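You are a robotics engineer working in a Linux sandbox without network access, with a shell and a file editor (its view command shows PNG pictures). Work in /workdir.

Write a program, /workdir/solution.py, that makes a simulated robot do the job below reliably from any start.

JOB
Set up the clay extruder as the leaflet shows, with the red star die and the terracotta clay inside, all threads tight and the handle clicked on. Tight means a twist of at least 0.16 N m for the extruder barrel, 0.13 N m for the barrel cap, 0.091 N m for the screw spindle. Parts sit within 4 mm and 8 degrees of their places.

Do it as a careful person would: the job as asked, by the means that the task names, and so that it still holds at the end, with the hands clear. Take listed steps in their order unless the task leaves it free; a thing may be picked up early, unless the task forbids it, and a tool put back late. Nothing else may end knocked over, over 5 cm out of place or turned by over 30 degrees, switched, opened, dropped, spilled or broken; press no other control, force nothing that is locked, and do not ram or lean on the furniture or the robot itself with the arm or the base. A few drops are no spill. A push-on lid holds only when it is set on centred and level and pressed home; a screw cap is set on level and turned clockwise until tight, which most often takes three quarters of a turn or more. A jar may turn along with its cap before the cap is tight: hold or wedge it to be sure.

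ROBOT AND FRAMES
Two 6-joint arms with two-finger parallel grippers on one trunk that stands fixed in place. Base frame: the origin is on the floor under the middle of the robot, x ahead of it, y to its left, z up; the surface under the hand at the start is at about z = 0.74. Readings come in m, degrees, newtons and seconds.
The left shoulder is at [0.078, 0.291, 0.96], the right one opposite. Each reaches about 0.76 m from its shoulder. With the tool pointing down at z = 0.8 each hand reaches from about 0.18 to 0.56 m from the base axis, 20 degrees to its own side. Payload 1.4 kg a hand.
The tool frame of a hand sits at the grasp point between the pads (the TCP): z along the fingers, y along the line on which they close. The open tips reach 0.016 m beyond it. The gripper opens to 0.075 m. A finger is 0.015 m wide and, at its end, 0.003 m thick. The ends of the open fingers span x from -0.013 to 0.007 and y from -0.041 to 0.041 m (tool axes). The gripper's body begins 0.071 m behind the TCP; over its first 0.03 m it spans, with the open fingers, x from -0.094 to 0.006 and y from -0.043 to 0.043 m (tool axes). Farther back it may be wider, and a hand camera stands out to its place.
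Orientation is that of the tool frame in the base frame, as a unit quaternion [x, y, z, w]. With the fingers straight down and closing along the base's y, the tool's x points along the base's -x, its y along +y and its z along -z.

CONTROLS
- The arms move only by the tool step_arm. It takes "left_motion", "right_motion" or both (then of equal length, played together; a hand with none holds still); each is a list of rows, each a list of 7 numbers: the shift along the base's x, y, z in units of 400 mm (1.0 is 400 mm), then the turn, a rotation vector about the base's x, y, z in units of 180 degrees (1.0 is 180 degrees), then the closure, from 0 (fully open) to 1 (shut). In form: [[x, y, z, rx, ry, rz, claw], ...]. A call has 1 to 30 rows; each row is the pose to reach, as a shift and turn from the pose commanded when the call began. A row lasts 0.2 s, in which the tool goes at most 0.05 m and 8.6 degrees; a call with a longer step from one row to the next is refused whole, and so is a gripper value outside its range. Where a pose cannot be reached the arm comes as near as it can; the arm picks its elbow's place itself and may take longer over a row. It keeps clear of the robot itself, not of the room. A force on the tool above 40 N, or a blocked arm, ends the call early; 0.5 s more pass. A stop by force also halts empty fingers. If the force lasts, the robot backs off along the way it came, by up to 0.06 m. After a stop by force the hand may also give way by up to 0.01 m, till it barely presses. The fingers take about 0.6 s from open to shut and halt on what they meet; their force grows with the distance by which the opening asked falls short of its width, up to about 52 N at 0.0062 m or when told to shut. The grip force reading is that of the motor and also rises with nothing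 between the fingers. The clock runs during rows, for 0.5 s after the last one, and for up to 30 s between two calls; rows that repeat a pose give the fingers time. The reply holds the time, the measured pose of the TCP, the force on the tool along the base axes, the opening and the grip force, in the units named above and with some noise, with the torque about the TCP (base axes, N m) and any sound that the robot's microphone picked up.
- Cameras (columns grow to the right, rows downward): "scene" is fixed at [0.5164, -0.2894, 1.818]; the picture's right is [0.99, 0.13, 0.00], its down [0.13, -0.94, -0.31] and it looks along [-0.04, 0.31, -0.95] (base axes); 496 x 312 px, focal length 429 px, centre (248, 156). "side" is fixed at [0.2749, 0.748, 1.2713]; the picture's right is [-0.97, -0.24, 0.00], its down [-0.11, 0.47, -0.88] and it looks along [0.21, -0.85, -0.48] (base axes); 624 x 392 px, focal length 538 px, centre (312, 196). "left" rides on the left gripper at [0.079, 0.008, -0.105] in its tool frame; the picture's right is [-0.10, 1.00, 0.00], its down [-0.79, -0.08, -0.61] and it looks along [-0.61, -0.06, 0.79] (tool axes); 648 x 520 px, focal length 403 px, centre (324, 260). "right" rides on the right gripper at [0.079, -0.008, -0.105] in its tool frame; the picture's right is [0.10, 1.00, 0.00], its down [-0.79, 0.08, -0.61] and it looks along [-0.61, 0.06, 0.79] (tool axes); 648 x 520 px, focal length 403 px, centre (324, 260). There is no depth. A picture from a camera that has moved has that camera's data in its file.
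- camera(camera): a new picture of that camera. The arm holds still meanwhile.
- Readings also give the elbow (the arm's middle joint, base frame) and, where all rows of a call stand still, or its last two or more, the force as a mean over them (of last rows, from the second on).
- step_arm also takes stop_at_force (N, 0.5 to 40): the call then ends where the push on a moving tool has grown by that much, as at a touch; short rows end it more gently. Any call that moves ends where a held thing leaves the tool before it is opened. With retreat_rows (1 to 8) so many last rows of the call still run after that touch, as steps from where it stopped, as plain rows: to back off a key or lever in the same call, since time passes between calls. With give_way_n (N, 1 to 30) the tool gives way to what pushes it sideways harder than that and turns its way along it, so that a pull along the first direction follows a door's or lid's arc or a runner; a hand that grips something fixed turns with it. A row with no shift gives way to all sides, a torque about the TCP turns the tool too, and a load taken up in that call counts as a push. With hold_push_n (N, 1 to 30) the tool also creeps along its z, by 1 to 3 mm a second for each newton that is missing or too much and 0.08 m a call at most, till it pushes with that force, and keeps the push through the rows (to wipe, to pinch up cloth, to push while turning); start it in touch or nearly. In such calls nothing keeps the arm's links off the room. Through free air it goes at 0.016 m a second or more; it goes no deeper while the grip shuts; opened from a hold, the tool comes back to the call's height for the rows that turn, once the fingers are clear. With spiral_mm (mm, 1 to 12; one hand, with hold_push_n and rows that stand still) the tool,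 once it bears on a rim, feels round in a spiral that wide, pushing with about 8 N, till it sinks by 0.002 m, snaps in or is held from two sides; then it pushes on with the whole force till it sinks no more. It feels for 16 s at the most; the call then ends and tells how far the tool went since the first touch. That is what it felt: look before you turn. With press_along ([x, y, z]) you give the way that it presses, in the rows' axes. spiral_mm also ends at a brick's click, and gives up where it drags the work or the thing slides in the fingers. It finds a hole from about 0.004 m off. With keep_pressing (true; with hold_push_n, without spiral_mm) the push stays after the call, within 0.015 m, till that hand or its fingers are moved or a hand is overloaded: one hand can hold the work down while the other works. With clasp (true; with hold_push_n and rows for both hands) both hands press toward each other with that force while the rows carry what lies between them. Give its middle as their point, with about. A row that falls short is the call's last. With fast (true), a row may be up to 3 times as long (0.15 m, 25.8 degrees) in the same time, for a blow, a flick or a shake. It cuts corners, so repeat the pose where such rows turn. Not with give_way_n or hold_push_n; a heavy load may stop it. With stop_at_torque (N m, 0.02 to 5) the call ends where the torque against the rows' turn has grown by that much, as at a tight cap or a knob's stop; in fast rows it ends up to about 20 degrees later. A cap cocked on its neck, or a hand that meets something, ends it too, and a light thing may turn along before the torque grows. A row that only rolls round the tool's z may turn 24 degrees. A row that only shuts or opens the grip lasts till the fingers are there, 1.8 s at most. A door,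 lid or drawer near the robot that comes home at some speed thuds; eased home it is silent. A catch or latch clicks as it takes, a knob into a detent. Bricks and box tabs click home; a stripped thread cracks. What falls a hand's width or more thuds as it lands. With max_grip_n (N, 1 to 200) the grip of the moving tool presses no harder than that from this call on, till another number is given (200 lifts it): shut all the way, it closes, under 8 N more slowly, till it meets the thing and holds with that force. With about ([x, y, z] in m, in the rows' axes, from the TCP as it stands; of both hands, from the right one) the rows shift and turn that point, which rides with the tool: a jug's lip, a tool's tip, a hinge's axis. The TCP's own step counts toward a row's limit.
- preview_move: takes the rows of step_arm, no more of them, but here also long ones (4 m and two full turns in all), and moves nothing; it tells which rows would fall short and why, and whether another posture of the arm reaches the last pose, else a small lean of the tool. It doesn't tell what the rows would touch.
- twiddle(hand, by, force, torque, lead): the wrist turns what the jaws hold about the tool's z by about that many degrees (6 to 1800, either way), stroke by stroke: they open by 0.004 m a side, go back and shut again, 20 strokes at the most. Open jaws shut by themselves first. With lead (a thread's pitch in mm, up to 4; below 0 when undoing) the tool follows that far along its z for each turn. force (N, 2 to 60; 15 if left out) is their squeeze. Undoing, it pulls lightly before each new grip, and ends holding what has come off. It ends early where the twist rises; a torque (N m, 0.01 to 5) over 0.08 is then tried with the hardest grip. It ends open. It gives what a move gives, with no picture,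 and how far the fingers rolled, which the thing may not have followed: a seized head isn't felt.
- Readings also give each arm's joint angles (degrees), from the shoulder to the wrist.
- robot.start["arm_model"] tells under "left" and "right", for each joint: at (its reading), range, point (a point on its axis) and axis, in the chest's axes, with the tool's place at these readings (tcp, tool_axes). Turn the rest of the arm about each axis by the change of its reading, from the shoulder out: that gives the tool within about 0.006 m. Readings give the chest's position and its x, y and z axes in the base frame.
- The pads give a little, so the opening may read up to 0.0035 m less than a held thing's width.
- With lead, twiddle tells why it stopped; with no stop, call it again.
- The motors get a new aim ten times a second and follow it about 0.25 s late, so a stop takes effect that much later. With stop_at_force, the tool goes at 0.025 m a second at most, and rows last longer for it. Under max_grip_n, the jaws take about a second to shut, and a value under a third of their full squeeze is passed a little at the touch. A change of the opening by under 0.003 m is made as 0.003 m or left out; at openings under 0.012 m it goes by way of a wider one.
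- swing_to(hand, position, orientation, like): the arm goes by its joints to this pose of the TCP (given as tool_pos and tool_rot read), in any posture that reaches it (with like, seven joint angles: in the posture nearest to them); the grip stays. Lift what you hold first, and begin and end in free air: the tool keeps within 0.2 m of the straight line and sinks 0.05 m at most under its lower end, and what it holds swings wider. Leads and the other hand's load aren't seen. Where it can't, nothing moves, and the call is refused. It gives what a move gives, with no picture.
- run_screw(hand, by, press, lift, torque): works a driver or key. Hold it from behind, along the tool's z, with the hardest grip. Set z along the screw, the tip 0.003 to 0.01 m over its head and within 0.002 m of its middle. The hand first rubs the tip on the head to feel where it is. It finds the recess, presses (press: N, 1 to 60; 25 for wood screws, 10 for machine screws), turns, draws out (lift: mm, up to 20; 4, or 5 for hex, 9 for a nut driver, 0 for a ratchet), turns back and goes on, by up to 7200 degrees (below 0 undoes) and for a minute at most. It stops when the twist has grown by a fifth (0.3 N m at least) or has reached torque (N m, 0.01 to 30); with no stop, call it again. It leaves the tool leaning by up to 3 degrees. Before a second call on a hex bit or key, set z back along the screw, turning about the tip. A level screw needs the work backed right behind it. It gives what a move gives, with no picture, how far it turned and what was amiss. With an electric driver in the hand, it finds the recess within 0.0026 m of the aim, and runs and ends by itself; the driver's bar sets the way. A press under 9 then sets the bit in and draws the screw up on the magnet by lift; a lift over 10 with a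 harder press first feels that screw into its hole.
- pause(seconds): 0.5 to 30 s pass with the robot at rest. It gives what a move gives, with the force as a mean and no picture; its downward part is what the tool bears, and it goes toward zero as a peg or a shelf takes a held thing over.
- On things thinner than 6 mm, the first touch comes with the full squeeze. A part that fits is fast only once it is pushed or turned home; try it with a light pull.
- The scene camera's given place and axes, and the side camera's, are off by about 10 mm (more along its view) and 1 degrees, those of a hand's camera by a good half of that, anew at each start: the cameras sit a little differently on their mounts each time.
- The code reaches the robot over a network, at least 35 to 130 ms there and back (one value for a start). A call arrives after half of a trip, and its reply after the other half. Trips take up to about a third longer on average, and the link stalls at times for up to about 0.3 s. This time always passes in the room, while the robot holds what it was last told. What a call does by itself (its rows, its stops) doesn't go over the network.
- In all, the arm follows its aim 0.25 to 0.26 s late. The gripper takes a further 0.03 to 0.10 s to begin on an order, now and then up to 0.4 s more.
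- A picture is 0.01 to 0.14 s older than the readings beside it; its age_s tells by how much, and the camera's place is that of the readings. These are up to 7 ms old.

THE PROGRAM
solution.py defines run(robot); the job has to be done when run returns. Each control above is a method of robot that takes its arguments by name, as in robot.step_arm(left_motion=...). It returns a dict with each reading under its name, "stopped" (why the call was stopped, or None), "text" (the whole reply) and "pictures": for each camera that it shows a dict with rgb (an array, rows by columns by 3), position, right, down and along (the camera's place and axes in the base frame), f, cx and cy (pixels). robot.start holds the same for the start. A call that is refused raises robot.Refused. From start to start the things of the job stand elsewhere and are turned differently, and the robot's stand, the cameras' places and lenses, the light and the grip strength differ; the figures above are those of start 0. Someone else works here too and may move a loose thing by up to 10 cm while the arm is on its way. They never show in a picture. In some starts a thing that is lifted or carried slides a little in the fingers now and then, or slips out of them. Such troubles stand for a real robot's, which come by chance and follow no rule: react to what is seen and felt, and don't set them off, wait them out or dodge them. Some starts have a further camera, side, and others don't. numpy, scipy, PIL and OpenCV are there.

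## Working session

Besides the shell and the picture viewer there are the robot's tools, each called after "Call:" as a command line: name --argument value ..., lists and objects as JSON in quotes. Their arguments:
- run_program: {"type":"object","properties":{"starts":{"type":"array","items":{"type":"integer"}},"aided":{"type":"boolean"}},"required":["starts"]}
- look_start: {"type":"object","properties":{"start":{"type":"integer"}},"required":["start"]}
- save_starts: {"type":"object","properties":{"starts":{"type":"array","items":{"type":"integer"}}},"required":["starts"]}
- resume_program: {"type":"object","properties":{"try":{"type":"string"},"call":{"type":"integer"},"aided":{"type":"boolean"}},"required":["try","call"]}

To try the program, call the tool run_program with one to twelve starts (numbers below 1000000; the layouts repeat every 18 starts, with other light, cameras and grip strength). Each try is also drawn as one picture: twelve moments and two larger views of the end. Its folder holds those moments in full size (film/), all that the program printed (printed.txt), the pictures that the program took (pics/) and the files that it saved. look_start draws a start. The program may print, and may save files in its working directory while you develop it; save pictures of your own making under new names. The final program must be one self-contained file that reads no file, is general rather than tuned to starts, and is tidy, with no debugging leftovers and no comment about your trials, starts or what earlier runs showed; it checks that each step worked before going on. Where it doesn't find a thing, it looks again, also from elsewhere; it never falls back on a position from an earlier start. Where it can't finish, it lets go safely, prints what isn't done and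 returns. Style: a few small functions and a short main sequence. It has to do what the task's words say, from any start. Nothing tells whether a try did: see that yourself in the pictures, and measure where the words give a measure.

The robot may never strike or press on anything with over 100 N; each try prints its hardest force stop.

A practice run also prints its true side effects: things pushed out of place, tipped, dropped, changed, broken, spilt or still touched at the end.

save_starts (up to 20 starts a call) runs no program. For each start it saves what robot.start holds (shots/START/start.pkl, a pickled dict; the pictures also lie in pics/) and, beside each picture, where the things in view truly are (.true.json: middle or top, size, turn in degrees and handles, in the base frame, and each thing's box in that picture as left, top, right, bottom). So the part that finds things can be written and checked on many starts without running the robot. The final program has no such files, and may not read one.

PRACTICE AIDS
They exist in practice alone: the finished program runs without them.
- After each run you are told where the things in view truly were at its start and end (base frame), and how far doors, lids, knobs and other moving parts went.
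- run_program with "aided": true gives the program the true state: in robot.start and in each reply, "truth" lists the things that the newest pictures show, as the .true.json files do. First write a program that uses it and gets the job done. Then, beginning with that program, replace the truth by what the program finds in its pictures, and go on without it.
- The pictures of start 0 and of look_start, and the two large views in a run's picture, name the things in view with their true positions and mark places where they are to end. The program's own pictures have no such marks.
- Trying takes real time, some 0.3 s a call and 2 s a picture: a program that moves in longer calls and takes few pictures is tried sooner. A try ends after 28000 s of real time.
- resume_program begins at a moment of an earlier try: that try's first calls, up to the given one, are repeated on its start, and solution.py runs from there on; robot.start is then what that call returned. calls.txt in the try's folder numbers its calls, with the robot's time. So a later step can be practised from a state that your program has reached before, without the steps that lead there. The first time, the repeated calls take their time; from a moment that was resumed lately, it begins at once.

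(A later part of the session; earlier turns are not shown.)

```bash
cd /workdir && cat src/f_room.py src/g_plan.py src/h_cell.py src/i_finding.py
```

```text
# ---------------------------------------------------------------- clearance and ways

def finger_balls(gap):
    """Rows of (x, y, z, radius) that cover the fingers, in the tool frame."""
    balls = []
    for z, thick in ((13, 3), (7, 4), (0, 5.5), (-9, 7), (-20, 11), (-35, 19), (-52, 28)):
        radius = thick / 2 + 0.5
        for x in np.linspace(7 - radius, 0.88 * z - 19 + radius, 3 if z > 5 else 5):
            balls += [(x, side * (gap + thick) / 2, z, radius) for side in (1, -1)]
    return np.array(balls)


BODY_BALLS = np.array([(x, y, -84, 15) for x in (-8, -32, -56, -80) for y in (-36, -12, 12, 36)]
                      + [(-44, 0, z, 33) for z in (-115, -140, -170, -200)]
                      + [(x, 0, -115, 9) for x in (0, 15, 30, 45, 60)] + [(82, y, -110, 17) for y in (-8, 8)])


def placed(pose, balls):
    return np.c_[apply(pose, balls[:, :3]), balls[:, 3]]


def hand_balls(pose, gap):
    return placed(pose, np.vstack([finger_balls(gap), BODY_BALLS]))


def arm_balls(arm, q):
    joints = [pose[:3, 3] for pose in links(arm.sign, q + arm.zero, arm.errors)[1:5]]
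    return np.vstack([np.c_[np.linspace(a, b, 8), [45] * 8] for a, b in zip(joints, joints[1:])])


class Room:
    """What stands in the way, as points."""

    def __init__(self, clouds):
        self.tree = cKDTree(np.vstack(clouds))

    def clearance(self, balls, enough=40.0):
        gaps = self.tree.query(balls[:, :3], distance_upper_bound=enough + balls[:, 3].max())[0] - balls[:, 3]
        return min(gaps.min(), enough)


def travel(arm, goal, room, load=None, gap=None):
    """Takes the tool, and the part it holds, to the goal by the shortest way that keeps clear."""
    cargo = np.zeros((0, 4)) if load is None else np.c_[apply(load.held, load.points[::5]), [3] * len(load.points[::5])]
    carried = np.vstack([finger_balls(gap or arm.gap), BODY_BALLS, cargo])

    def clearance(q):
        balls = placed(arm.tool_at(q), carried)
        return min(room.clearance(np.vstack([balls, arm_balls(arm, q)])), (balls[:, 2] - balls[:, 3]).min() - TABLE)

    def detours(pose):
        back = frame(rz=arm.bearing(pose[:3, 3]))[:3, 0]
        stops = [frame(*(-pull * back + (0, 0, lift))) @ pose
                 for lift, pull in ((50, 0), (50, 70), (110, 30), (100, 130), (180, 90))]
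        return [()] + [(arm.joints_for(stop),) for stop in stops if arm.slack(stop) > 1]
    end = arm.joints_for(goal)
    if arm.slack(goal) < 0:
        raise Setback(f"the {arm.side} arm cannot reach that far")
    routes = [(*out, *middle, *into, end) for out in detours(arm.pose) for into in detours(goal)
              for middle in ((), (arm.home,))]
    routes.sort(key=lambda route: norm(np.diff([arm.joints, *route], axis=0), axis=1).sum() + 5 * len(route))
    wanted = min(25, clearance(arm.joints) - 2, clearance(end) - 2)
    legs = {}

    def leg(a, b):
        key = (*a, *b)
        if key not in legs:
            legs[key] = min(clearance(q) for q in np.linspace(a, b, 3 + int(norm(b - a) / 3)))
        return legs[key]
    best = max(routes, key=lambda route: min(wanted, *(leg(a, b) for a, b in zip((arm.joints,) + route, route)))) \
        if leg(arm.joints, end) < wanted else (end,)
    arm.play(best, gap=gap)


# ---------------------------------------------------------------- choosing grasps

PITCHES = [*range(-135, 16, 15), 25, 30, 35, 40, 45, 50, 60, 65, 75, 90, 105, 120, 130, 135, 150]
RISE = 45.0   # a part is approached from this far above

Grasp = collections.namedtuple("Grasp", "mark pitch twist pose")   # pose: of the part, once it is squeezed


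def rating(arm, pose, gap, room):
    """How good a tool pose at the table is: above 0 it can be used, and 1 is ample."""
    if pose[2, 2] > -0.6:
        return -1.0
    marks = [(arm.slack(pose) - 1) / 10]
    if min(marks) > 0:
        balls = hand_balls(pose, gap)
        low = balls[:, 2] - balls[:, 3] - TABLE
        marks += [(low.min() - 2) * 5, (low[-len(BODY_BALLS):].min() - 4) / 12, (arm.slack(raised(pose, RISE)) - 1) / 10]
    if min(marks) > 0:
        marks += [(min(room.clearance(balls + (0, 0, up, 0)) for up in (0, 15, 30)) - 2) / 12]
    return min(1.0, *marks)


def opening(part, twist=0):
    return min(OPEN, part.width + 20 + abs(twist))


def grasps(arm, part, pose, room, pitches=PITCHES, plain=False):
    """The best grasp at each pitch for the part at that pose; plain leaves out the slanted ones."""
    free = part.round and abs(pose[2, 2]) > 0.7
    spins = range(0, 360, 30 if plain else 10) if free else (0, 180) if plain or not part.round else range(0, 360, 15)
    middle, best = apply(pose, (0, 0, part.hold)), {}
    tools = {pitch: part.grasp(pitch) for pitch in pitches}
    for twist, spin in itertools.product((0,) if free or plain else (0, -20, 20, -35, 35), spins):
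        turned = frame(*middle, rz=twist) @ frame(*-middle) @ pose @ frame(rz=spin)
        for pitch in pitches:
            tool = turned @ tools[pitch]
            askew = abs((heading(tool) - arm.bearing(middle) + 180) % 360 - 180)
            worth = (1 - abs(twist) / 50) * (1 - abs(tool[2, 1])) * (1 - askew / 2000)
            so_far = best[pitch].mark if pitch in best else 0
            mark = worth > so_far and worth * rating(arm, tool, opening(part, twist), room)
            if mark > so_far:
                best[pitch] = Grasp(mark, pitch, twist, turned)
    return best


def turning_range(arm, axis, grasp, heights, span=110):
    """The least and the greatest yaw, at most span apart, at which a grasp reaches these heights on the axis."""
    ahead = round(arm.bearing(axis))
    yaws = [yaw for yaw in range(ahead - 55, ahead + 56, 5)
            if all(arm.slack(frame(*axis + (0, 0, z), rz=yaw) @ grasp) > 5 for z in heights)]
    if not yaws:
        return None
    spare = max(yaws[-1] - yaws[0] - span, 0) / 2
    return yaws[0] + spare, yaws[-1] - spare


def building_pitches(cell, part):
    """The pitches at which the left hand can build the part in, and how well each suits that."""
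    suits = {}
    for pitch in (p for p in PITCHES if 25 <= p <= 90):
        yaws = turning_range(cell.left, cell.axis, part.grasp(pitch), (part.landing - 5, part.entry + 25))
        if yaws:
            suits[pitch] = min(1, np.ptp(yaws) / (80 if part.thread else 30)) - pitch / 2000
    return suits


def building_grasp(cell, part, pose, room, suits, plain=False):
    options = [grasp._replace(mark=grasp.mark * suits[pitch])
               for pitch, grasp in grasps(cell.left, part, pose, room, suits, plain).items()]
    return max(options, key=lambda grasp: grasp.mark, default=Grasp(0, 0, 0, None))


def staging(cell, part, suits):
    """How to lay the part where the left hand can take it well: (mark, arm, grasp, new pose)."""
    arms = [(arm, cell.room(arm, part)) for arm in (cell.left, cell.right)]
    takes = [grasps(arm, part, part.pose, room) for arm, room in arms]
    spots = [(x, y) for x in range(300, 521, 40) for y in range(-120, 441, 40)]
    reach = max(part.radius, part.height / 2)
    spare = {spot: arms[0][1].clearance(np.array([[*spot, TABLE + 10, reach]]), 60) for spot in spots}
    spots.sort(key=lambda spot: norm(np.subtract(spot, (370, part.middle[1] / 2 + 30))) / 6 - spare[spot])
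    best = (0, None, None, None)
    for spot, rest in itertools.product([spot for spot in spots if spare[spot] > 20][:14], part.rests):
        for yaw in (0,) if part.round and abs(rest[2, 2]) > 0.7 else range(0, 360, 30):
            pose = frame(*spot, rz=yaw) @ rest
            then = building_grasp(cell, part, pose, arms[0][1], suits, True).mark
            for (arm, room), take in zip(arms, takes):
                pitches = [pitch for pitch in take if min(take[pitch].mark, then) > best[0] / 0.9]
                for pitch, put in grasps(arm, part, pose, room, pitches, True).items():
                    mark = take[pitch].mark * min(put.mark, then)
                    if mark > best[0]:
                        best = (mark, arm, take[pitch], put.pose)
    return best


# ---------------------------------------------------------------- the work cell

class Cell:
    """The arms, the stand with what is built on it, the loose parts and the things to keep clear of."""

    def __init__(self, robot):
        self.robot, self.left, self.right = robot, Arm(robot, "left"), Arm(robot, "right")
        self.tower, self.parts, self.built = Body(STAND), kit(), []
        self.clutter, self.top = np.zeros((0, 3)), 65.9

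    @property
    def axis(self):
        return self.tower.pose[:3, 3]

    def on_axis(self, height, yaw=0.0):
        return frame(*self.axis + (0, 0, height), rz=yaw)

    def other(self, arm):
        return self.right if arm is self.left else self.left

    def room(self, arm, without=None):
        """Everything that the arm must not touch."""
        other = self.other(arm)
        balls = np.vstack([hand_balls(other.pose, other.gap), arm_balls(other, other.joints)])
        shell = np.vstack([balls[:, :3] + balls[:, 3:] * side for side in np.vstack([np.eye(3), -np.eye(3)])])
        loose = [apply(part.pose, part.points) for part in self.parts if part is not without and part.pose is not None]
        return Room([self.clutter, shell, apply(self.tower.pose, filling(STAND, 6)), *loose])

    def add(self, part, height):
        """Counts the part as built in, with its lower end at that height over the table."""
        part.pose, part.held, part.seat = raised(self.tower.pose, height), None, height
        self.tower.solids += [Solid(solid.corners + (0, 0, height)) for solid in part.solids]
        self.top = max(self.top, height + part.height)
        self.built.append(part)


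# ---------------------------------------------------------------- finding things on the table

CELL = 4.0
SPOTS = np.stack(np.meshgrid(np.arange(272, 860, CELL), np.arange(-420, 600, CELL), indexing="ij"), -1)
KIT_SPREAD = 480.0   # the parts are sought this far round the stand


def overlook(arm, sides):
    """Pictures of the near and the far part of the table from above these places along y."""
    views = []
    for y, k in itertools.product(sides, range(3)):
        pose = frame(270 + 35 * k, y, 980 + 35 * k) @ pointing(arm.bearing((300, y)) / 2, 14 * k - 3)
        arm.play([arm.joints_for(pose)], gap=OPEN)
        views.append(arm.look())
    return views


def overhead(view, image, height):
    """The image laid onto the level plane at that height over the table; 0 outside the picture."""
    pixels = view.pixels(np.dstack([SPOTS, np.full(SPOTS.shape[:2], TABLE + height)]))
    return sample(image, pixels) * view.shows(pixels)


def likely_spots(views, tint, known, radius, height):
    """The places on the table where the views show most of that tint in a patch of about that radius."""
    seen, like, covered = np.sum([[overhead(view, image * mask, height) for image in (1, view.likeness(tint), view.off_green)]
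                                  for view in views for mask in [view.clear_of(known, 5)]], 0)
    brush = cv2.getStructuringElement(cv2.MORPH_ELLIPSE, (int(3 * radius / CELL) | 1,) * 2)
    broad = cv2.morphologyEx(covered / (seen + 0.2), cv2.MORPH_OPEN, brush)
    patch = cv2.GaussianBlur(np.maximum(like / (seen + 0.2) - broad, 0), (0, 0), 0.6 * radius / CELL)
    peaks = (patch == cv2.dilate(patch, brush)) & (patch > 0.04)
    for body in known[:1]:
        peaks &= norm(SPOTS - body.middle[:2], axis=2) < KIT_SPREAD
    return SPOTS[peaks][np.argsort(-patch[peaks])[:5]]


def find_stand(views):
    """The pose of the stand, as well as uncalibrated views tell it."""
    stand, fits = Body(STAND, tint=CREAM), []
    for spot in likely_spots(views, CREAM, [], 60, 25):
        stand.pose = frame(*spot, TABLE)
        for view in best_views(views, stand, 2):
            merit = view.shift_onto(stand, [frame(*spot, TABLE, rz=yaw) for yaw in range(-60, 61, 6)], 40)
            fits.append((merit, stand.pose))
    LOG('stand', [(round(m, 2), p[:2, 3].round(), round(heading(p))) for m, p in sorted(fits, key=lambda f: -f[0])[:4]])
    merit, pose = max(fits, key=lambda fit: fit[0], default=(0, None))
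    if merit < 0.45:
        raise Setback("the stand is not to be seen")
    return pose


def confirm(view, part, poses, reach):
    """Fits the part, which lies on the table near one of these poses, to the view; gives how well, up to 1."""
    merit = view.shift_onto(part, poses, reach)
    share = track([(view, part)], nudging((part, frame(*part.middle))), [4, 4, 2, 0, 0, 6], reaches=(4, 2.5, 1.5, 1))[0]
    LOG('confirm', part.name, round(float(merit), 2), round(share, 2), part.middle.round())
    return (merit + share) / 2


def find_part(views, part, known):
    """The pose of a loose part on the table, or None."""
    fits = []
    for spot in likely_spots(views, part.tint, known, max(part.radius, part.height / 4), part.rests[0][2, 3] - TABLE + 8):
        part.pose = frame(*spot) @ part.rests[0]
        seen = [(confirm(view, part, part.lyings(spot, 12), 10 + part.height / 3), part.pose) for view in best_views(views, part, 3)]
        if seen:
            fits.append((sum(merit for merit, _ in seen) / (len(seen) + 0.3), max(seen, key=lambda fit: fit[0])[1]))
    merit, pose = max(fits, key=lambda fit: fit[0], default=(0, None))
    LOG('find', part.name, [(round(float(m), 2), *p[:2, 3].round().astype(int).tolist()) for m, p in sorted(fits, key=lambda f: -f[0])])
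    return pose if merit > 0.38 else None


def find_clutter(views, known):
    """Points that fill whatever else stands on the table; what is broad is taken to be tall."""
    masks = [view.clear_of(known, 8) for view in views]
    greens = [cv2.erode(np.float32(cv2.medianBlur(view.off_green, 5) < 0.6), np.ones((7, 7))) for view in views]
    filled, layers = True, []
    for height in (10, 18, 26, 34, 42):
        seen = sum(overhead(view, mask, height) for view, mask in zip(views, masks))
        through = sum(overhead(view, green, height) for view, green in zip(views, greens))
        filled = filled & (cv2.medianBlur(np.uint8((seen > 1.5) & (through < 0.5)), 3) > 0)
        layers.append((height, filled))
    broad = cv2.morphologyEx(np.uint8(filled), cv2.MORPH_OPEN, np.ones((17, 17))) > 0
    layers += [(2, layers[0][1])] + [(height, broad) for height in range(60, 300, 25)]
    return np.vstack([np.insert(SPOTS[layer], 2, TABLE + height, 1) for height, layer in layers])
```

```bash
cd /workdir && cat src/j_handling.py src/k_building.py src/x_dev.py; echo ------; cat e5.py; echo -----; cat m6.py; echo ----; cat m7.py; cat build.py
```

```text
# ---------------------------------------------------------------- taking and laying down

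def park(cell, arm):
    if norm(arm.joints - arm.home) > 8:
        travel(arm, arm.tool_at(arm.home), cell.room(arm))


def find_in_hand(arm, part, view):
    """Fits the held part to the picture, wherever between the fingers it has slid."""
    pivot, fits = arm.pose @ frame(*part.pinch), []
    for slide, turn in [(0, 0), (6, 0), (-6, 0), (0, 10), (0, -10), (11, 0), (0, 22), (0, -22)]:
        part.pose = pivot @ frame(ry=turn) @ inv(pivot) @ arm.pose @ part.held @ frame(z=-slide)
        share = track([(view, part)], nudging((part, pivot)), [2.5, 0.7, 2.5, 1, 5, 1], reaches=(8, 5, 3, 2, 1.5, 1))[0]
        fits.append((share, part.pose))
        if share > 0.85:
            break
    share, part.pose = max(fits, key=lambda fit: fit[0])
    LOG('in hand', round(share, 2), len(fits), change(part.held, inv(arm.pose) @ part.pose).round(1), 'gap', round(arm.gap, 1))
    if share < 0.4 or arm.gap < part.width - 6:
        raise Setback(f"the {part.name} is not in the hand")
    part.held = inv(arm.pose) @ part.pose


def pick(cell, arm, part, grasp):
    """Looks at the part from close by, takes it and lifts it."""
    LOG('PICK', part.name, arm.side, round(grasp.mark, 2), grasp.pitch, grasp.twist, 't', arm.reply['t'])
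    park(cell, cell.other(arm))
    planned, hand = part.pose, part.grasp(grasp.pitch)
    travel(arm, raised(grasp.pose @ hand, RISE), cell.room(arm), gap=opening(part, grasp.twist))
    if not confirm(arm.look(), part):
        raise Setback(f"the {part.name} is not where it was")
    shift = change(planned, part.pose)
    LOG('  pregrasp', shift.round(1))
    goal = part.pose @ inv(planned) @ grasp.pose @ hand
    arm.move(raised(goal, 14))
    arm.settle(raised(goal, 12), part.pinch, 2.5, tries=2)
    arm.move(goal)
    arm.settle(goal, part.pinch, 1.5, tries=4)
    LOG('  miss', change(goal, arm.pose).round(1))
    arm.grip(0, part.force)
    if abs(arm.gap - part.width + 1.5) > 4:
        raise Setback(f"the fingers missed the {part.name}")
    part.held = frame(*(inv(arm.pose) @ goal)[:3, 3] * [1, 0, 1]) @ inv(hand)
    arm.move(raised(goal, RISE))
    find_in_hand(arm, part, arm.look())
    TLOG(cell, part)


def let_go(arm, part):
    """Opens the fingers and draws them back."""
    arm.grip(opening(part))
    part.held = None
    arm.move(arm.pose @ frame(z=-20), raised(arm.pose @ frame(z=-35), 20))


def lay_down(cell, arm, part, pose):
    goal = pose @ inv(part.held)
    travel(arm, raised(goal, RISE), cell.room(arm, part), part)
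    arm.move(raised(goal, 10))
    arm.move(raised(goal, -1), free=False, pace=6)
    arm.play([arm.joints], free=False, push=1.5)
    LOG('  laid', change(goal, arm.pose).round(1), arm.reply[arm.side + '_force'])
    part.pose = pose
    arm.grip(opening(part))
    part.held = None
    arm.move(raised(arm.pose, RISE))
    confirm(arm.look(), part)
    TLOG(cell, part)


def fetch(cell, part):
    """Gets the part into the left hand, held fit for building; lays it elsewhere first if need be."""
    suits = building_pitches(cell, part)
    for moves in range(4):
        grasp = building_grasp(cell, part, part.pose, cell.room(cell.left, part), suits)
        if grasp.mark < 0.5 - 0.2 * moves or not grasp.mark:
            mark, arm, take, pose = staging(cell, part, suits)
            if mark > 1.5 * grasp.mark:
                pick(cell, arm, part, take)
                lay_down(cell, arm, part, pose)
                continue
        if grasp.mark:
            pick(cell, cell.left, part, grasp)
            return grasp.pitch
    raise Setback(f"no way to take the {part.name}")


# ---------------------------------------------------------------- building

PUSH = 8.0   # N; bearing down keeps the loose stand from turning along


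def watch(cell, height, poses):
    """Takes the right camera to where it sees the tower from the side, clear of these left tool poses."""
    left, right, target = cell.left, cell.right, cell.axis + (0, 0, height)
    busy = Room([np.vstack([hand_balls(p, left.gap), arm_balls(left, left.joints_for(p))])[:, :3] for p in poses])
    room, options = cell.room(right), []
    for yaw, pitch, distance in itertools.product((0, 15, 30, 45), (0, 10, 20, 30, 40), (300, 350, 400, 450, 520)):
        pose = right.eye_on(target, right.bearing(target) + yaw, pitch, distance)
        if right.slack(pose) > 5 and pose[2, 3] > TABLE + 90 and room.clearance(hand_balls(pose, right.gap)) > 25:
            sight = target - apply(pose, right.mount[:3, 3])
            apart = math.degrees(math.atan2(sight[1], sight[0])) - left.bearing(target)
            balls = np.vstack([hand_balls(pose, right.gap), arm_balls(right, right.joints_for(pose))])
            mark = busy.clearance(balls, 120) / 10 - abs(apart - 85) / 20 - abs(pitch - 10) / 10 - distance / 100
            options.append((mark, pose))
    travel(right, max(options, key=lambda option: option[0])[1], room)


def two_views(cell, part):
    """Pictures of the tower from both hands, and the tower moved to where they show it."""
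    left, tower = cell.left, cell.tower
    views = left.look(), cell.right.look()
    views[1].screens.append(Fingers(left.pose, left.gap))
    views[1].turn_onto(tower, 24)
    for view in views:
        view.screens += [part, tower]
    return views


def gauge(cell, part):
    """Measures how the held part and the tower stand to each other."""
    left, tower = cell.left, cell.tower
    part.pose = left.pose @ part.held
    h0, t0 = part.held, tower.pose  # LOG
    views = two_views(cell, part)
    if track([(views[0], part)], lambda x: None, [1], reaches=(1.5,))[0] < 0.45:
        find_in_hand(left, part, views[0])
    arrange = nudging((part, left.pose @ frame(*part.pinch)), (tower, tower.pose), (views[1], cell.on_axis(cell.top)))
    shares = track([(view, body) for view in views for body in (part, tower)], arrange,
                   [1.5, 0.7, 1.5, 1, 3, 1, 2, 2, 2, 0, 0, 1, 3, 3, 3, 0.4, 0.4, 0.4], reaches=(6, 4, 3, 2, 1.5, 1))
    part.held = inv(left.pose) @ part.pose
    LOG('gauge', np.round(shares, 2), 'held', change(h0, part.held).round(1), 'tower', change(t0, tower.pose)[[0, 1, 2, 5]].round(1), 'rel', REL(cell, part))
    TLOG(cell, part)


def measure(cell, part, height):
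    """The shift and turn of the released part from the tower's foot."""
    tower = cell.tower
    t0 = tower.pose  # LOG
    part.pose = cell.on_axis(height)
    views = two_views(cell, part)
    move = nudging((tower, tower.pose), (views[1], cell.on_axis(cell.top)))

    def arrange(x):
        move(x[:12])
        part.pose = cell.on_axis(height) @ frame(*x[12:])
    shares = track([(view, body) for view in views for body in (part, tower)], arrange,
                   [2, 2, 2, 0, 0, 1, 3, 3, 3, 0.4, 0.4, 0.4, 1, 1, 2, 1.5, 1.5, 0], reaches=(6, 4, 3, 2, 1.5, 1))
    LOG('measure', np.round(shares, 2), 'tower', change(t0, tower.pose)[[0, 1, 2, 5]].round(1), 'part', change(cell.on_axis(0), part.pose).round(1))
    TLOG(cell, part)
    return change(cell.on_axis(0), part.pose)


def over(cell, part, height, yaw):
    """The tool pose, at that yaw, that holds the part upright on the tower's axis."""
    return cell.on_axis(height, yaw - heading(inv(part.held))) @ inv(part.held)


def held_height(cell, part):
    return (cell.left.pose @ part.held)[2, 3] - cell.axis[2]


def set_on(cell, part, yaws):
    """Brings the held part over the tower, centres it and lowers it until it has gone in."""
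    left, yaw = cell.left, yaws[1]
    travel(left, over(cell, part, part.entry + 22, yaw), cell.room(left, part), part)
    part.pose = left.pose @ part.held
    watch(cell, part.entry + 10, [over(cell, part, part.entry, turn) for turn in yaws])
    gauge(cell, part)
    for _ in range(4):
        left.move(over(cell, part, part.entry + 8, yaw))
        gauge(cell, part)
        left.settle(over(cell, part, part.entry, yaw), part.held[:3, 3], 0.8, 6)
        LOG('  settled', REL(cell, part))
        left.sink(held_height(cell, part) - max(part.landing - 2, part.entry - 7), free=False)
        LOG('  sunk', REL(cell, part), left.reply['left_force'])
        left.move(over(cell, part, part.landing, yaw), pace=4, free=False, push=2)
        LOG('  landed', REL(cell, part), left.reply['left_force'])
        gauge(cell, part)
        if held_height(cell, part) < (part.entry + part.landing) / 2 + 0.5:
            return
    raise Setback(f"the {part.name} does not go in")


def arc(cell, hand, height, start, end):
    """The joint angles that take a grasp round the tower's axis."""
    yaws = np.linspace(start, end, 2 + int(abs(end - start) / 7.5))[1:]
    return [cell.left.joints_for(cell.on_axis(height, yaw) @ hand) for yaw in yaws]


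def stroke(cell, part, hand, height, yaws, idle):
    """Takes a new grip and turns the part clockwise; gives the angle, or None if it is tight."""
    left, (low, yaw) = cell.left, yaws
    left.play(arc(cell, hand, height, heading(left.pose), yaw), gap=opening(part) + 5)
    left.settle(cell.on_axis(height, yaw) @ hand, part.pinch, 2, tries=3)
    SLOG(cell, part, '  back', hand, height)
    twist, gap = 1, 0
    while twist > 0.07 and yaw > low + 8:
        yaw -= 4
        left.play(arc(cell, hand, height, yaw, yaw), free=False, gap=gap, push=PUSH, max_grip_n=200)
        SLOG(cell, part, '  probe', hand, height)
        idle += [left.reply["left_moment"][2]] * (gap == 0)
        twist, gap = left.reply["left_moment"][2] - np.median(idle), None
        if twist > part.thread[2]:
            return None
    done = left.follow(arc(cell, hand, height, yaw, low), free=False, push=PUSH, stop_at_torque=part.thread[2] * 0.6)
    SLOG(cell, part, 'stroke', hand, height)
    angle = yaws[1] - heading(left.pose)
    if not done:
        left.grip(opening(part) + 5)
        left.rest_here()
    return angle


def screw_down(cell, part, yaws):
    """Turns the part, which the left hand has just set on, until it is tight."""
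    left, height = cell.left, held_height(cell, part)
    left.play(arc(cell, inv(cell.on_axis(0)) @ over(cell, part, 0, 0), height, *yaws[::-1]), free=False, push=3)
    LOG('first', REL(cell, part), left.reply['left_force'], left.reply['left_moment'])
    left.grip(opening(part) + 5)
    part.held, hand = None, part.grasp(*part.thread[:2])
    height = measure(cell, part, height)[2]
    yaws = turning_range(left, cell.axis, hand, (part.seat, part.landing), 100)
    left.move(cell.on_axis(height, np.clip(heading(left.pose), *yaws)) @ hand)
    idle = [0.15]
    for count in range(1, 60):
        SAVE(cell, f'{part.name}{count}')
        angle = stroke(cell, part, hand, height, yaws, idle)
        if angle is None:
            return height
        height -= angle / 360 * 2
        if count % 4 == 0:
            left.grip(opening(part) + 5)
            height = measure(cell, part, height)[2]
    raise Setback(f"the {part.name} does not get tight")


# dev harness
import pickle, traceback, time
np.set_printoptions(precision=2, suppress=True, linewidth=200)
LINES = []
def LOG(*a):
    LINES.append(f"[{REC.n if REC else 0}] " + ' '.join(str(x) for x in a))
    if LOUD: print(LINES[-1])
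REC = None; LOUD = False
class Rec:
    def __init__(s, robot):
        s.r = robot; s.start = robot.start; s.Refused = robot.Refused; s.log = [('start', {}, s.strip(robot.start))]; s.n = 0
        s.truth = {t['name']: t for t in robot.start.get('truth') or []}
    def strip(s, r):
        r = dict(r)
        if r.get('pictures'): r['pictures'] = {k: dict({a: b for a, b in p.items() if a != 'rgb'}, **({'png': p['png'] if 'png' in p else cv2.imencode('.png', p['rgb'])[1]} if RESUME else {})) for k, p in r['pictures'].items()}
        return r
    def __getattr__(s, name):
        def call(**k):
            s.n += 1
            t0 = time.time()
            try: r = getattr(s.r, name)(**k); r['real'] = (t0, time.time())
            except s.Refused as e:
                s.log.append((name, k, dict(refused=str(e)))); raise
            s.log.append((name, k, s.strip(r))); s.truth.update({t['name']: t for t in r.get('truth') or []}); return r
        return call
RESUME = None
class Hybrid:
    """replays an earlier try's replies up to a call, then goes on live"""
    def __init__(s, robot, name, until):
        import glob
        s.r, s.until, s.i, s.Refused = robot, until, 0, robot.Refused
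        s.d = sorted(glob.glob(f'/workdir/runs/{name}*'))[-1]; s.log = pickle.load(open(s.d + '/log.pkl', 'rb')); s.start = s.get(0)
    def get(s, i):
        r = dict(s.log[i][2])
        if 'refused' in r: raise s.Refused(r['refused'])
        if r.get('pictures'): r['pictures'] = {c: dict(p, rgb=cv2.imdecode(p['png'], 1)) if 'png' in p else old_picture(s.d, s.log, i, c) for c, p in r['pictures'].items()}
        return r
    def __getattr__(s, name):
        def call(**k):
            s.i += 1
            if s.i > s.until: return getattr(s.r, name)(**k)
            assert s.log[s.i][0] == name, f'diverged at {s.i}'
            return s.get(s.i)
        return call
def old_picture(d, log, i, cam):
    import glob, os
    num = lambda f: int(os.path.basename(f).split('_')[0])
    f = f'{d}/pics/000_{cam}.png' if i == 0 else sorted((f for f in glob.glob(d + '/pics/*.png') if num(f) > 0), key=num)[sum(1 for l in log[1:i] if l[2].get('pictures'))]
    return dict(log[i][2]['pictures'][cam], rgb=cv2.imread(f)[..., ::-1].copy())
def run(robot):
    global REC
    if RESUME and type(robot).__name__ != 'Replay': robot = Hybrid(robot, *RESUME)
    REC = Rec(robot)
    try: main(REC)
    except Exception: print(traceback.format_exc()[-700:]); LOG(traceback.format_exc())
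    finally:
        if type(robot).__name__ != 'Replay':
            pickle.dump(REC.log, open('log.pkl', 'wb')); open('lines.txt', 'w').write('\n'.join(LINES) + '\n')
def TRUTH(name):
    return REC.truth.get(name)
------
NAMES=dict(die='star die',barrel='extruder barrel',clay='terracotta clay roll',piston='brass piston',cap='barrel cap',spindle='screw spindle',handle='tee handle')
def centre(name): return np.array(TRUTH(name)['centre'])*1000
def true_pose(part):
    t=TRUTH(NAMES[part.name])
    tilt={'barrel':frame(ry=95),'spindle':frame(ry=-90)}.get(part.name,np.eye(4)) if t['tilt']>45 else np.eye(4)
    return frame(*centre(t['name']))@frame(rz=t['yaw'])@tilt@frame(z=-part.height/2)
def TLOG(cell,part):
    t=TRUTH(NAMES[part.name]); st=TRUTH('extruder stand')
    if not t or not st: return
    d=centre(t['name'])-centre('extruder stand')+(2.5,0,33-part.height/2)
    if norm(d[:2])<30: LOG('   TRUTH',part.name,d.round(1),t['yaw'],t['tilt'],'stand',centre('extruder stand')[:2],st['yaw'])
    else: LOG('   TRUTH',part.name,centre(t['name']),t['yaw'],t['tilt'],'model',part.middle.round(1))
def REL(cell,part):
    p=cell.left.pose@part.held; return np.r_[change(cell.tower.pose,p)[:3],p[:2,2]*57.3,heading(cell.left.pose)].round(1)
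def SLOG(cell,part,tag,g,z):
    L=cell.left; r=L.reply; h=heading(L.pose); t=TRUTH(NAMES[part.name]); st=TRUTH('extruder stand')
    LOG(tag,'t',r['t'],round(h,1),change(cell.on_axis(z,h)@g,L.pose)[:3].round(1),'gap',round(L.gap,1),'F',r['left_force'],'Mz',r['left_moment'][2],'STOP'*bool(r['stopped']),*(('z',round(t['centre'][2]*1000-740-part.height/2,1),t['yaw'],t['tilt'],'stand',centre('extruder stand')[:2],st['yaw']) if t and st else ()))
def SAVE(cell,tag):
    S=dict(arms=[{k:v for k,v in a.__dict__.items() if k not in('robot',)} for a in (cell.left,cell.right)],parts=[(p.pose,p.held) for p in cell.parts],built={p.name:p.seat for p in cell.built},tower=cell.tower.pose,clutter=cell.clutter,truth=REC.truth,n=REC.n)
    pickle.dump(S,open(f'ck_{tag}.pkl','wb')); LOG('CHECKPOINT',tag,REC.n)
def restore(robot,f):
    S=pickle.load(open(f,'rb')); cell=Cell.__new__(Cell); cell.robot=robot; arms=[]
    for d in S['arms']:
        a=Arm.__new__(Arm); a.load=np.zeros(6); a.reply=robot.start; a.__dict__.update(d); a.robot=robot; arms.append(a)
    cell.left,cell.right=arms; cell.tower=Body(STAND,S['tower']); cell.parts=kit(); cell.built=[]; cell.top=65.9; cell.clutter=S['clutter']
    for p,(pose,held) in zip(cell.parts,S['parts']):
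        p.pose,p.held=pose,held
        if p.name in S['built']: cell.add(p,S['built'][p.name])
    REC.truth=dict(S['truth'],**REC.truth)
    return cell
-----
def confirm(view,part):
    p0=part.pose; shift,merit=view.slide(part,40); mid=part.middle
    depth=apply(inv(view.pose),mid)[2]; ray=view.pose[:3,:3]@np.r_[(view.pixels(mid)+shift-view.centre)/view.focus,1]
    part.pose=frame(*(view.pose[:3,3]+ray*(mid[2]-view.pose[2,3])/ray[2]-mid))@p0
    share=track([(view,part)],nudging((part,frame(*part.middle))),[5,5,2,.01,.01,8],reaches=(8,5,3,2,1.5,1))[0]
    LOG('confirm',round(share,2),shift,round(merit,2)); return share>.4
def build_in(cell,part):
    L=cell.left; pitch=fetch(cell,part)
    yaws=turning_range(L,cell.axis,part.grasp(pitch),(part.landing-5,part.entry+25),70 if part.thread else 0)
    SAVE(cell,part.name+'_held'); set_on(cell,part,yaws)
    if part.thread: z=screw_down(cell,part,yaws)
    else:
        z=held_height(cell,part); q=L.joints_for(over(cell,part,z-3,yaws[1]))
        for F in range(4,40,4):
            L.follow([q],free=False,push=F,max_grip_n=200); LOG('press',F,REL(cell,part),L.reply['left_force'],[l for l in L.reply['text'].split('\n') if 'click' in l or 'sound' in l]); TLOG(cell,part)
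            if 'click' in L.reply['text']: break
        z=held_height(cell,part)
    let_go(L,part); cell.add(part,measure(cell,part,z)[2]); SAVE(cell,part.name)
def main(robot):
    cell=restore(robot,'/workdir/runs/022_start8/ck_cap.pkl'); L,R=cell.left,cell.right
    die,barrel,clay,piston,cap,spindle,handle=cell.parts
    build_in(cell,spindle)
    handle.entry=cell.top; handle.landing=cell.top-5; handle.seat=cell.top-12
    build_in(cell,handle)
----
def main(robot):
    cell=Cell(robot); L,R=cell.left,cell.right
    for a in (L,R): LOG('mount',a.side,fit_mount(View(robot.start['pictures'][a.side],a)))
    R.play([R.home])
    views=overlook(L,(430,130)); t0=time.time()
    c=centre('extruder stand')-(2.5,0,0)
    try: cell.tower.pose=find_stand(views); LOG('found',cell.axis-c,time.time()-t0)
    except Setback as e: LOG(e); cell.tower.pose=frame(1000,0,0)
    if norm(cell.axis[:2]-c[:2])>60: cell.tower.pose=frame(c[0]+15,c[1]-10,TABLE); LOG('FALLBACK')
    views+=learn_arm(L,cell.tower,[40,40,8]); L.play([L.home]); LOG('stand error',cell.axis-c,heading(cell.tower.pose))
    views+=overlook(R,(-130,))
    views+=learn_arm(R,cell.tower,[.01,.01,.01]); R.play([R.home])
    for v in views: v.locate()
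    SAVE(cell,'setup'); LOG('t',R.reply['t'])
import glob,sys
src=''.join(open(f).read() for f in sorted(glob.glob('/workdir/src/[a-w]_*.py')))+open('/workdir/src/x_dev.py').read()
for f in sys.argv[1:]: src+='\n'+open(f).read()
compile(src,'solution.py','exec'); open('/workdir/solution.py','w').write(src)
```

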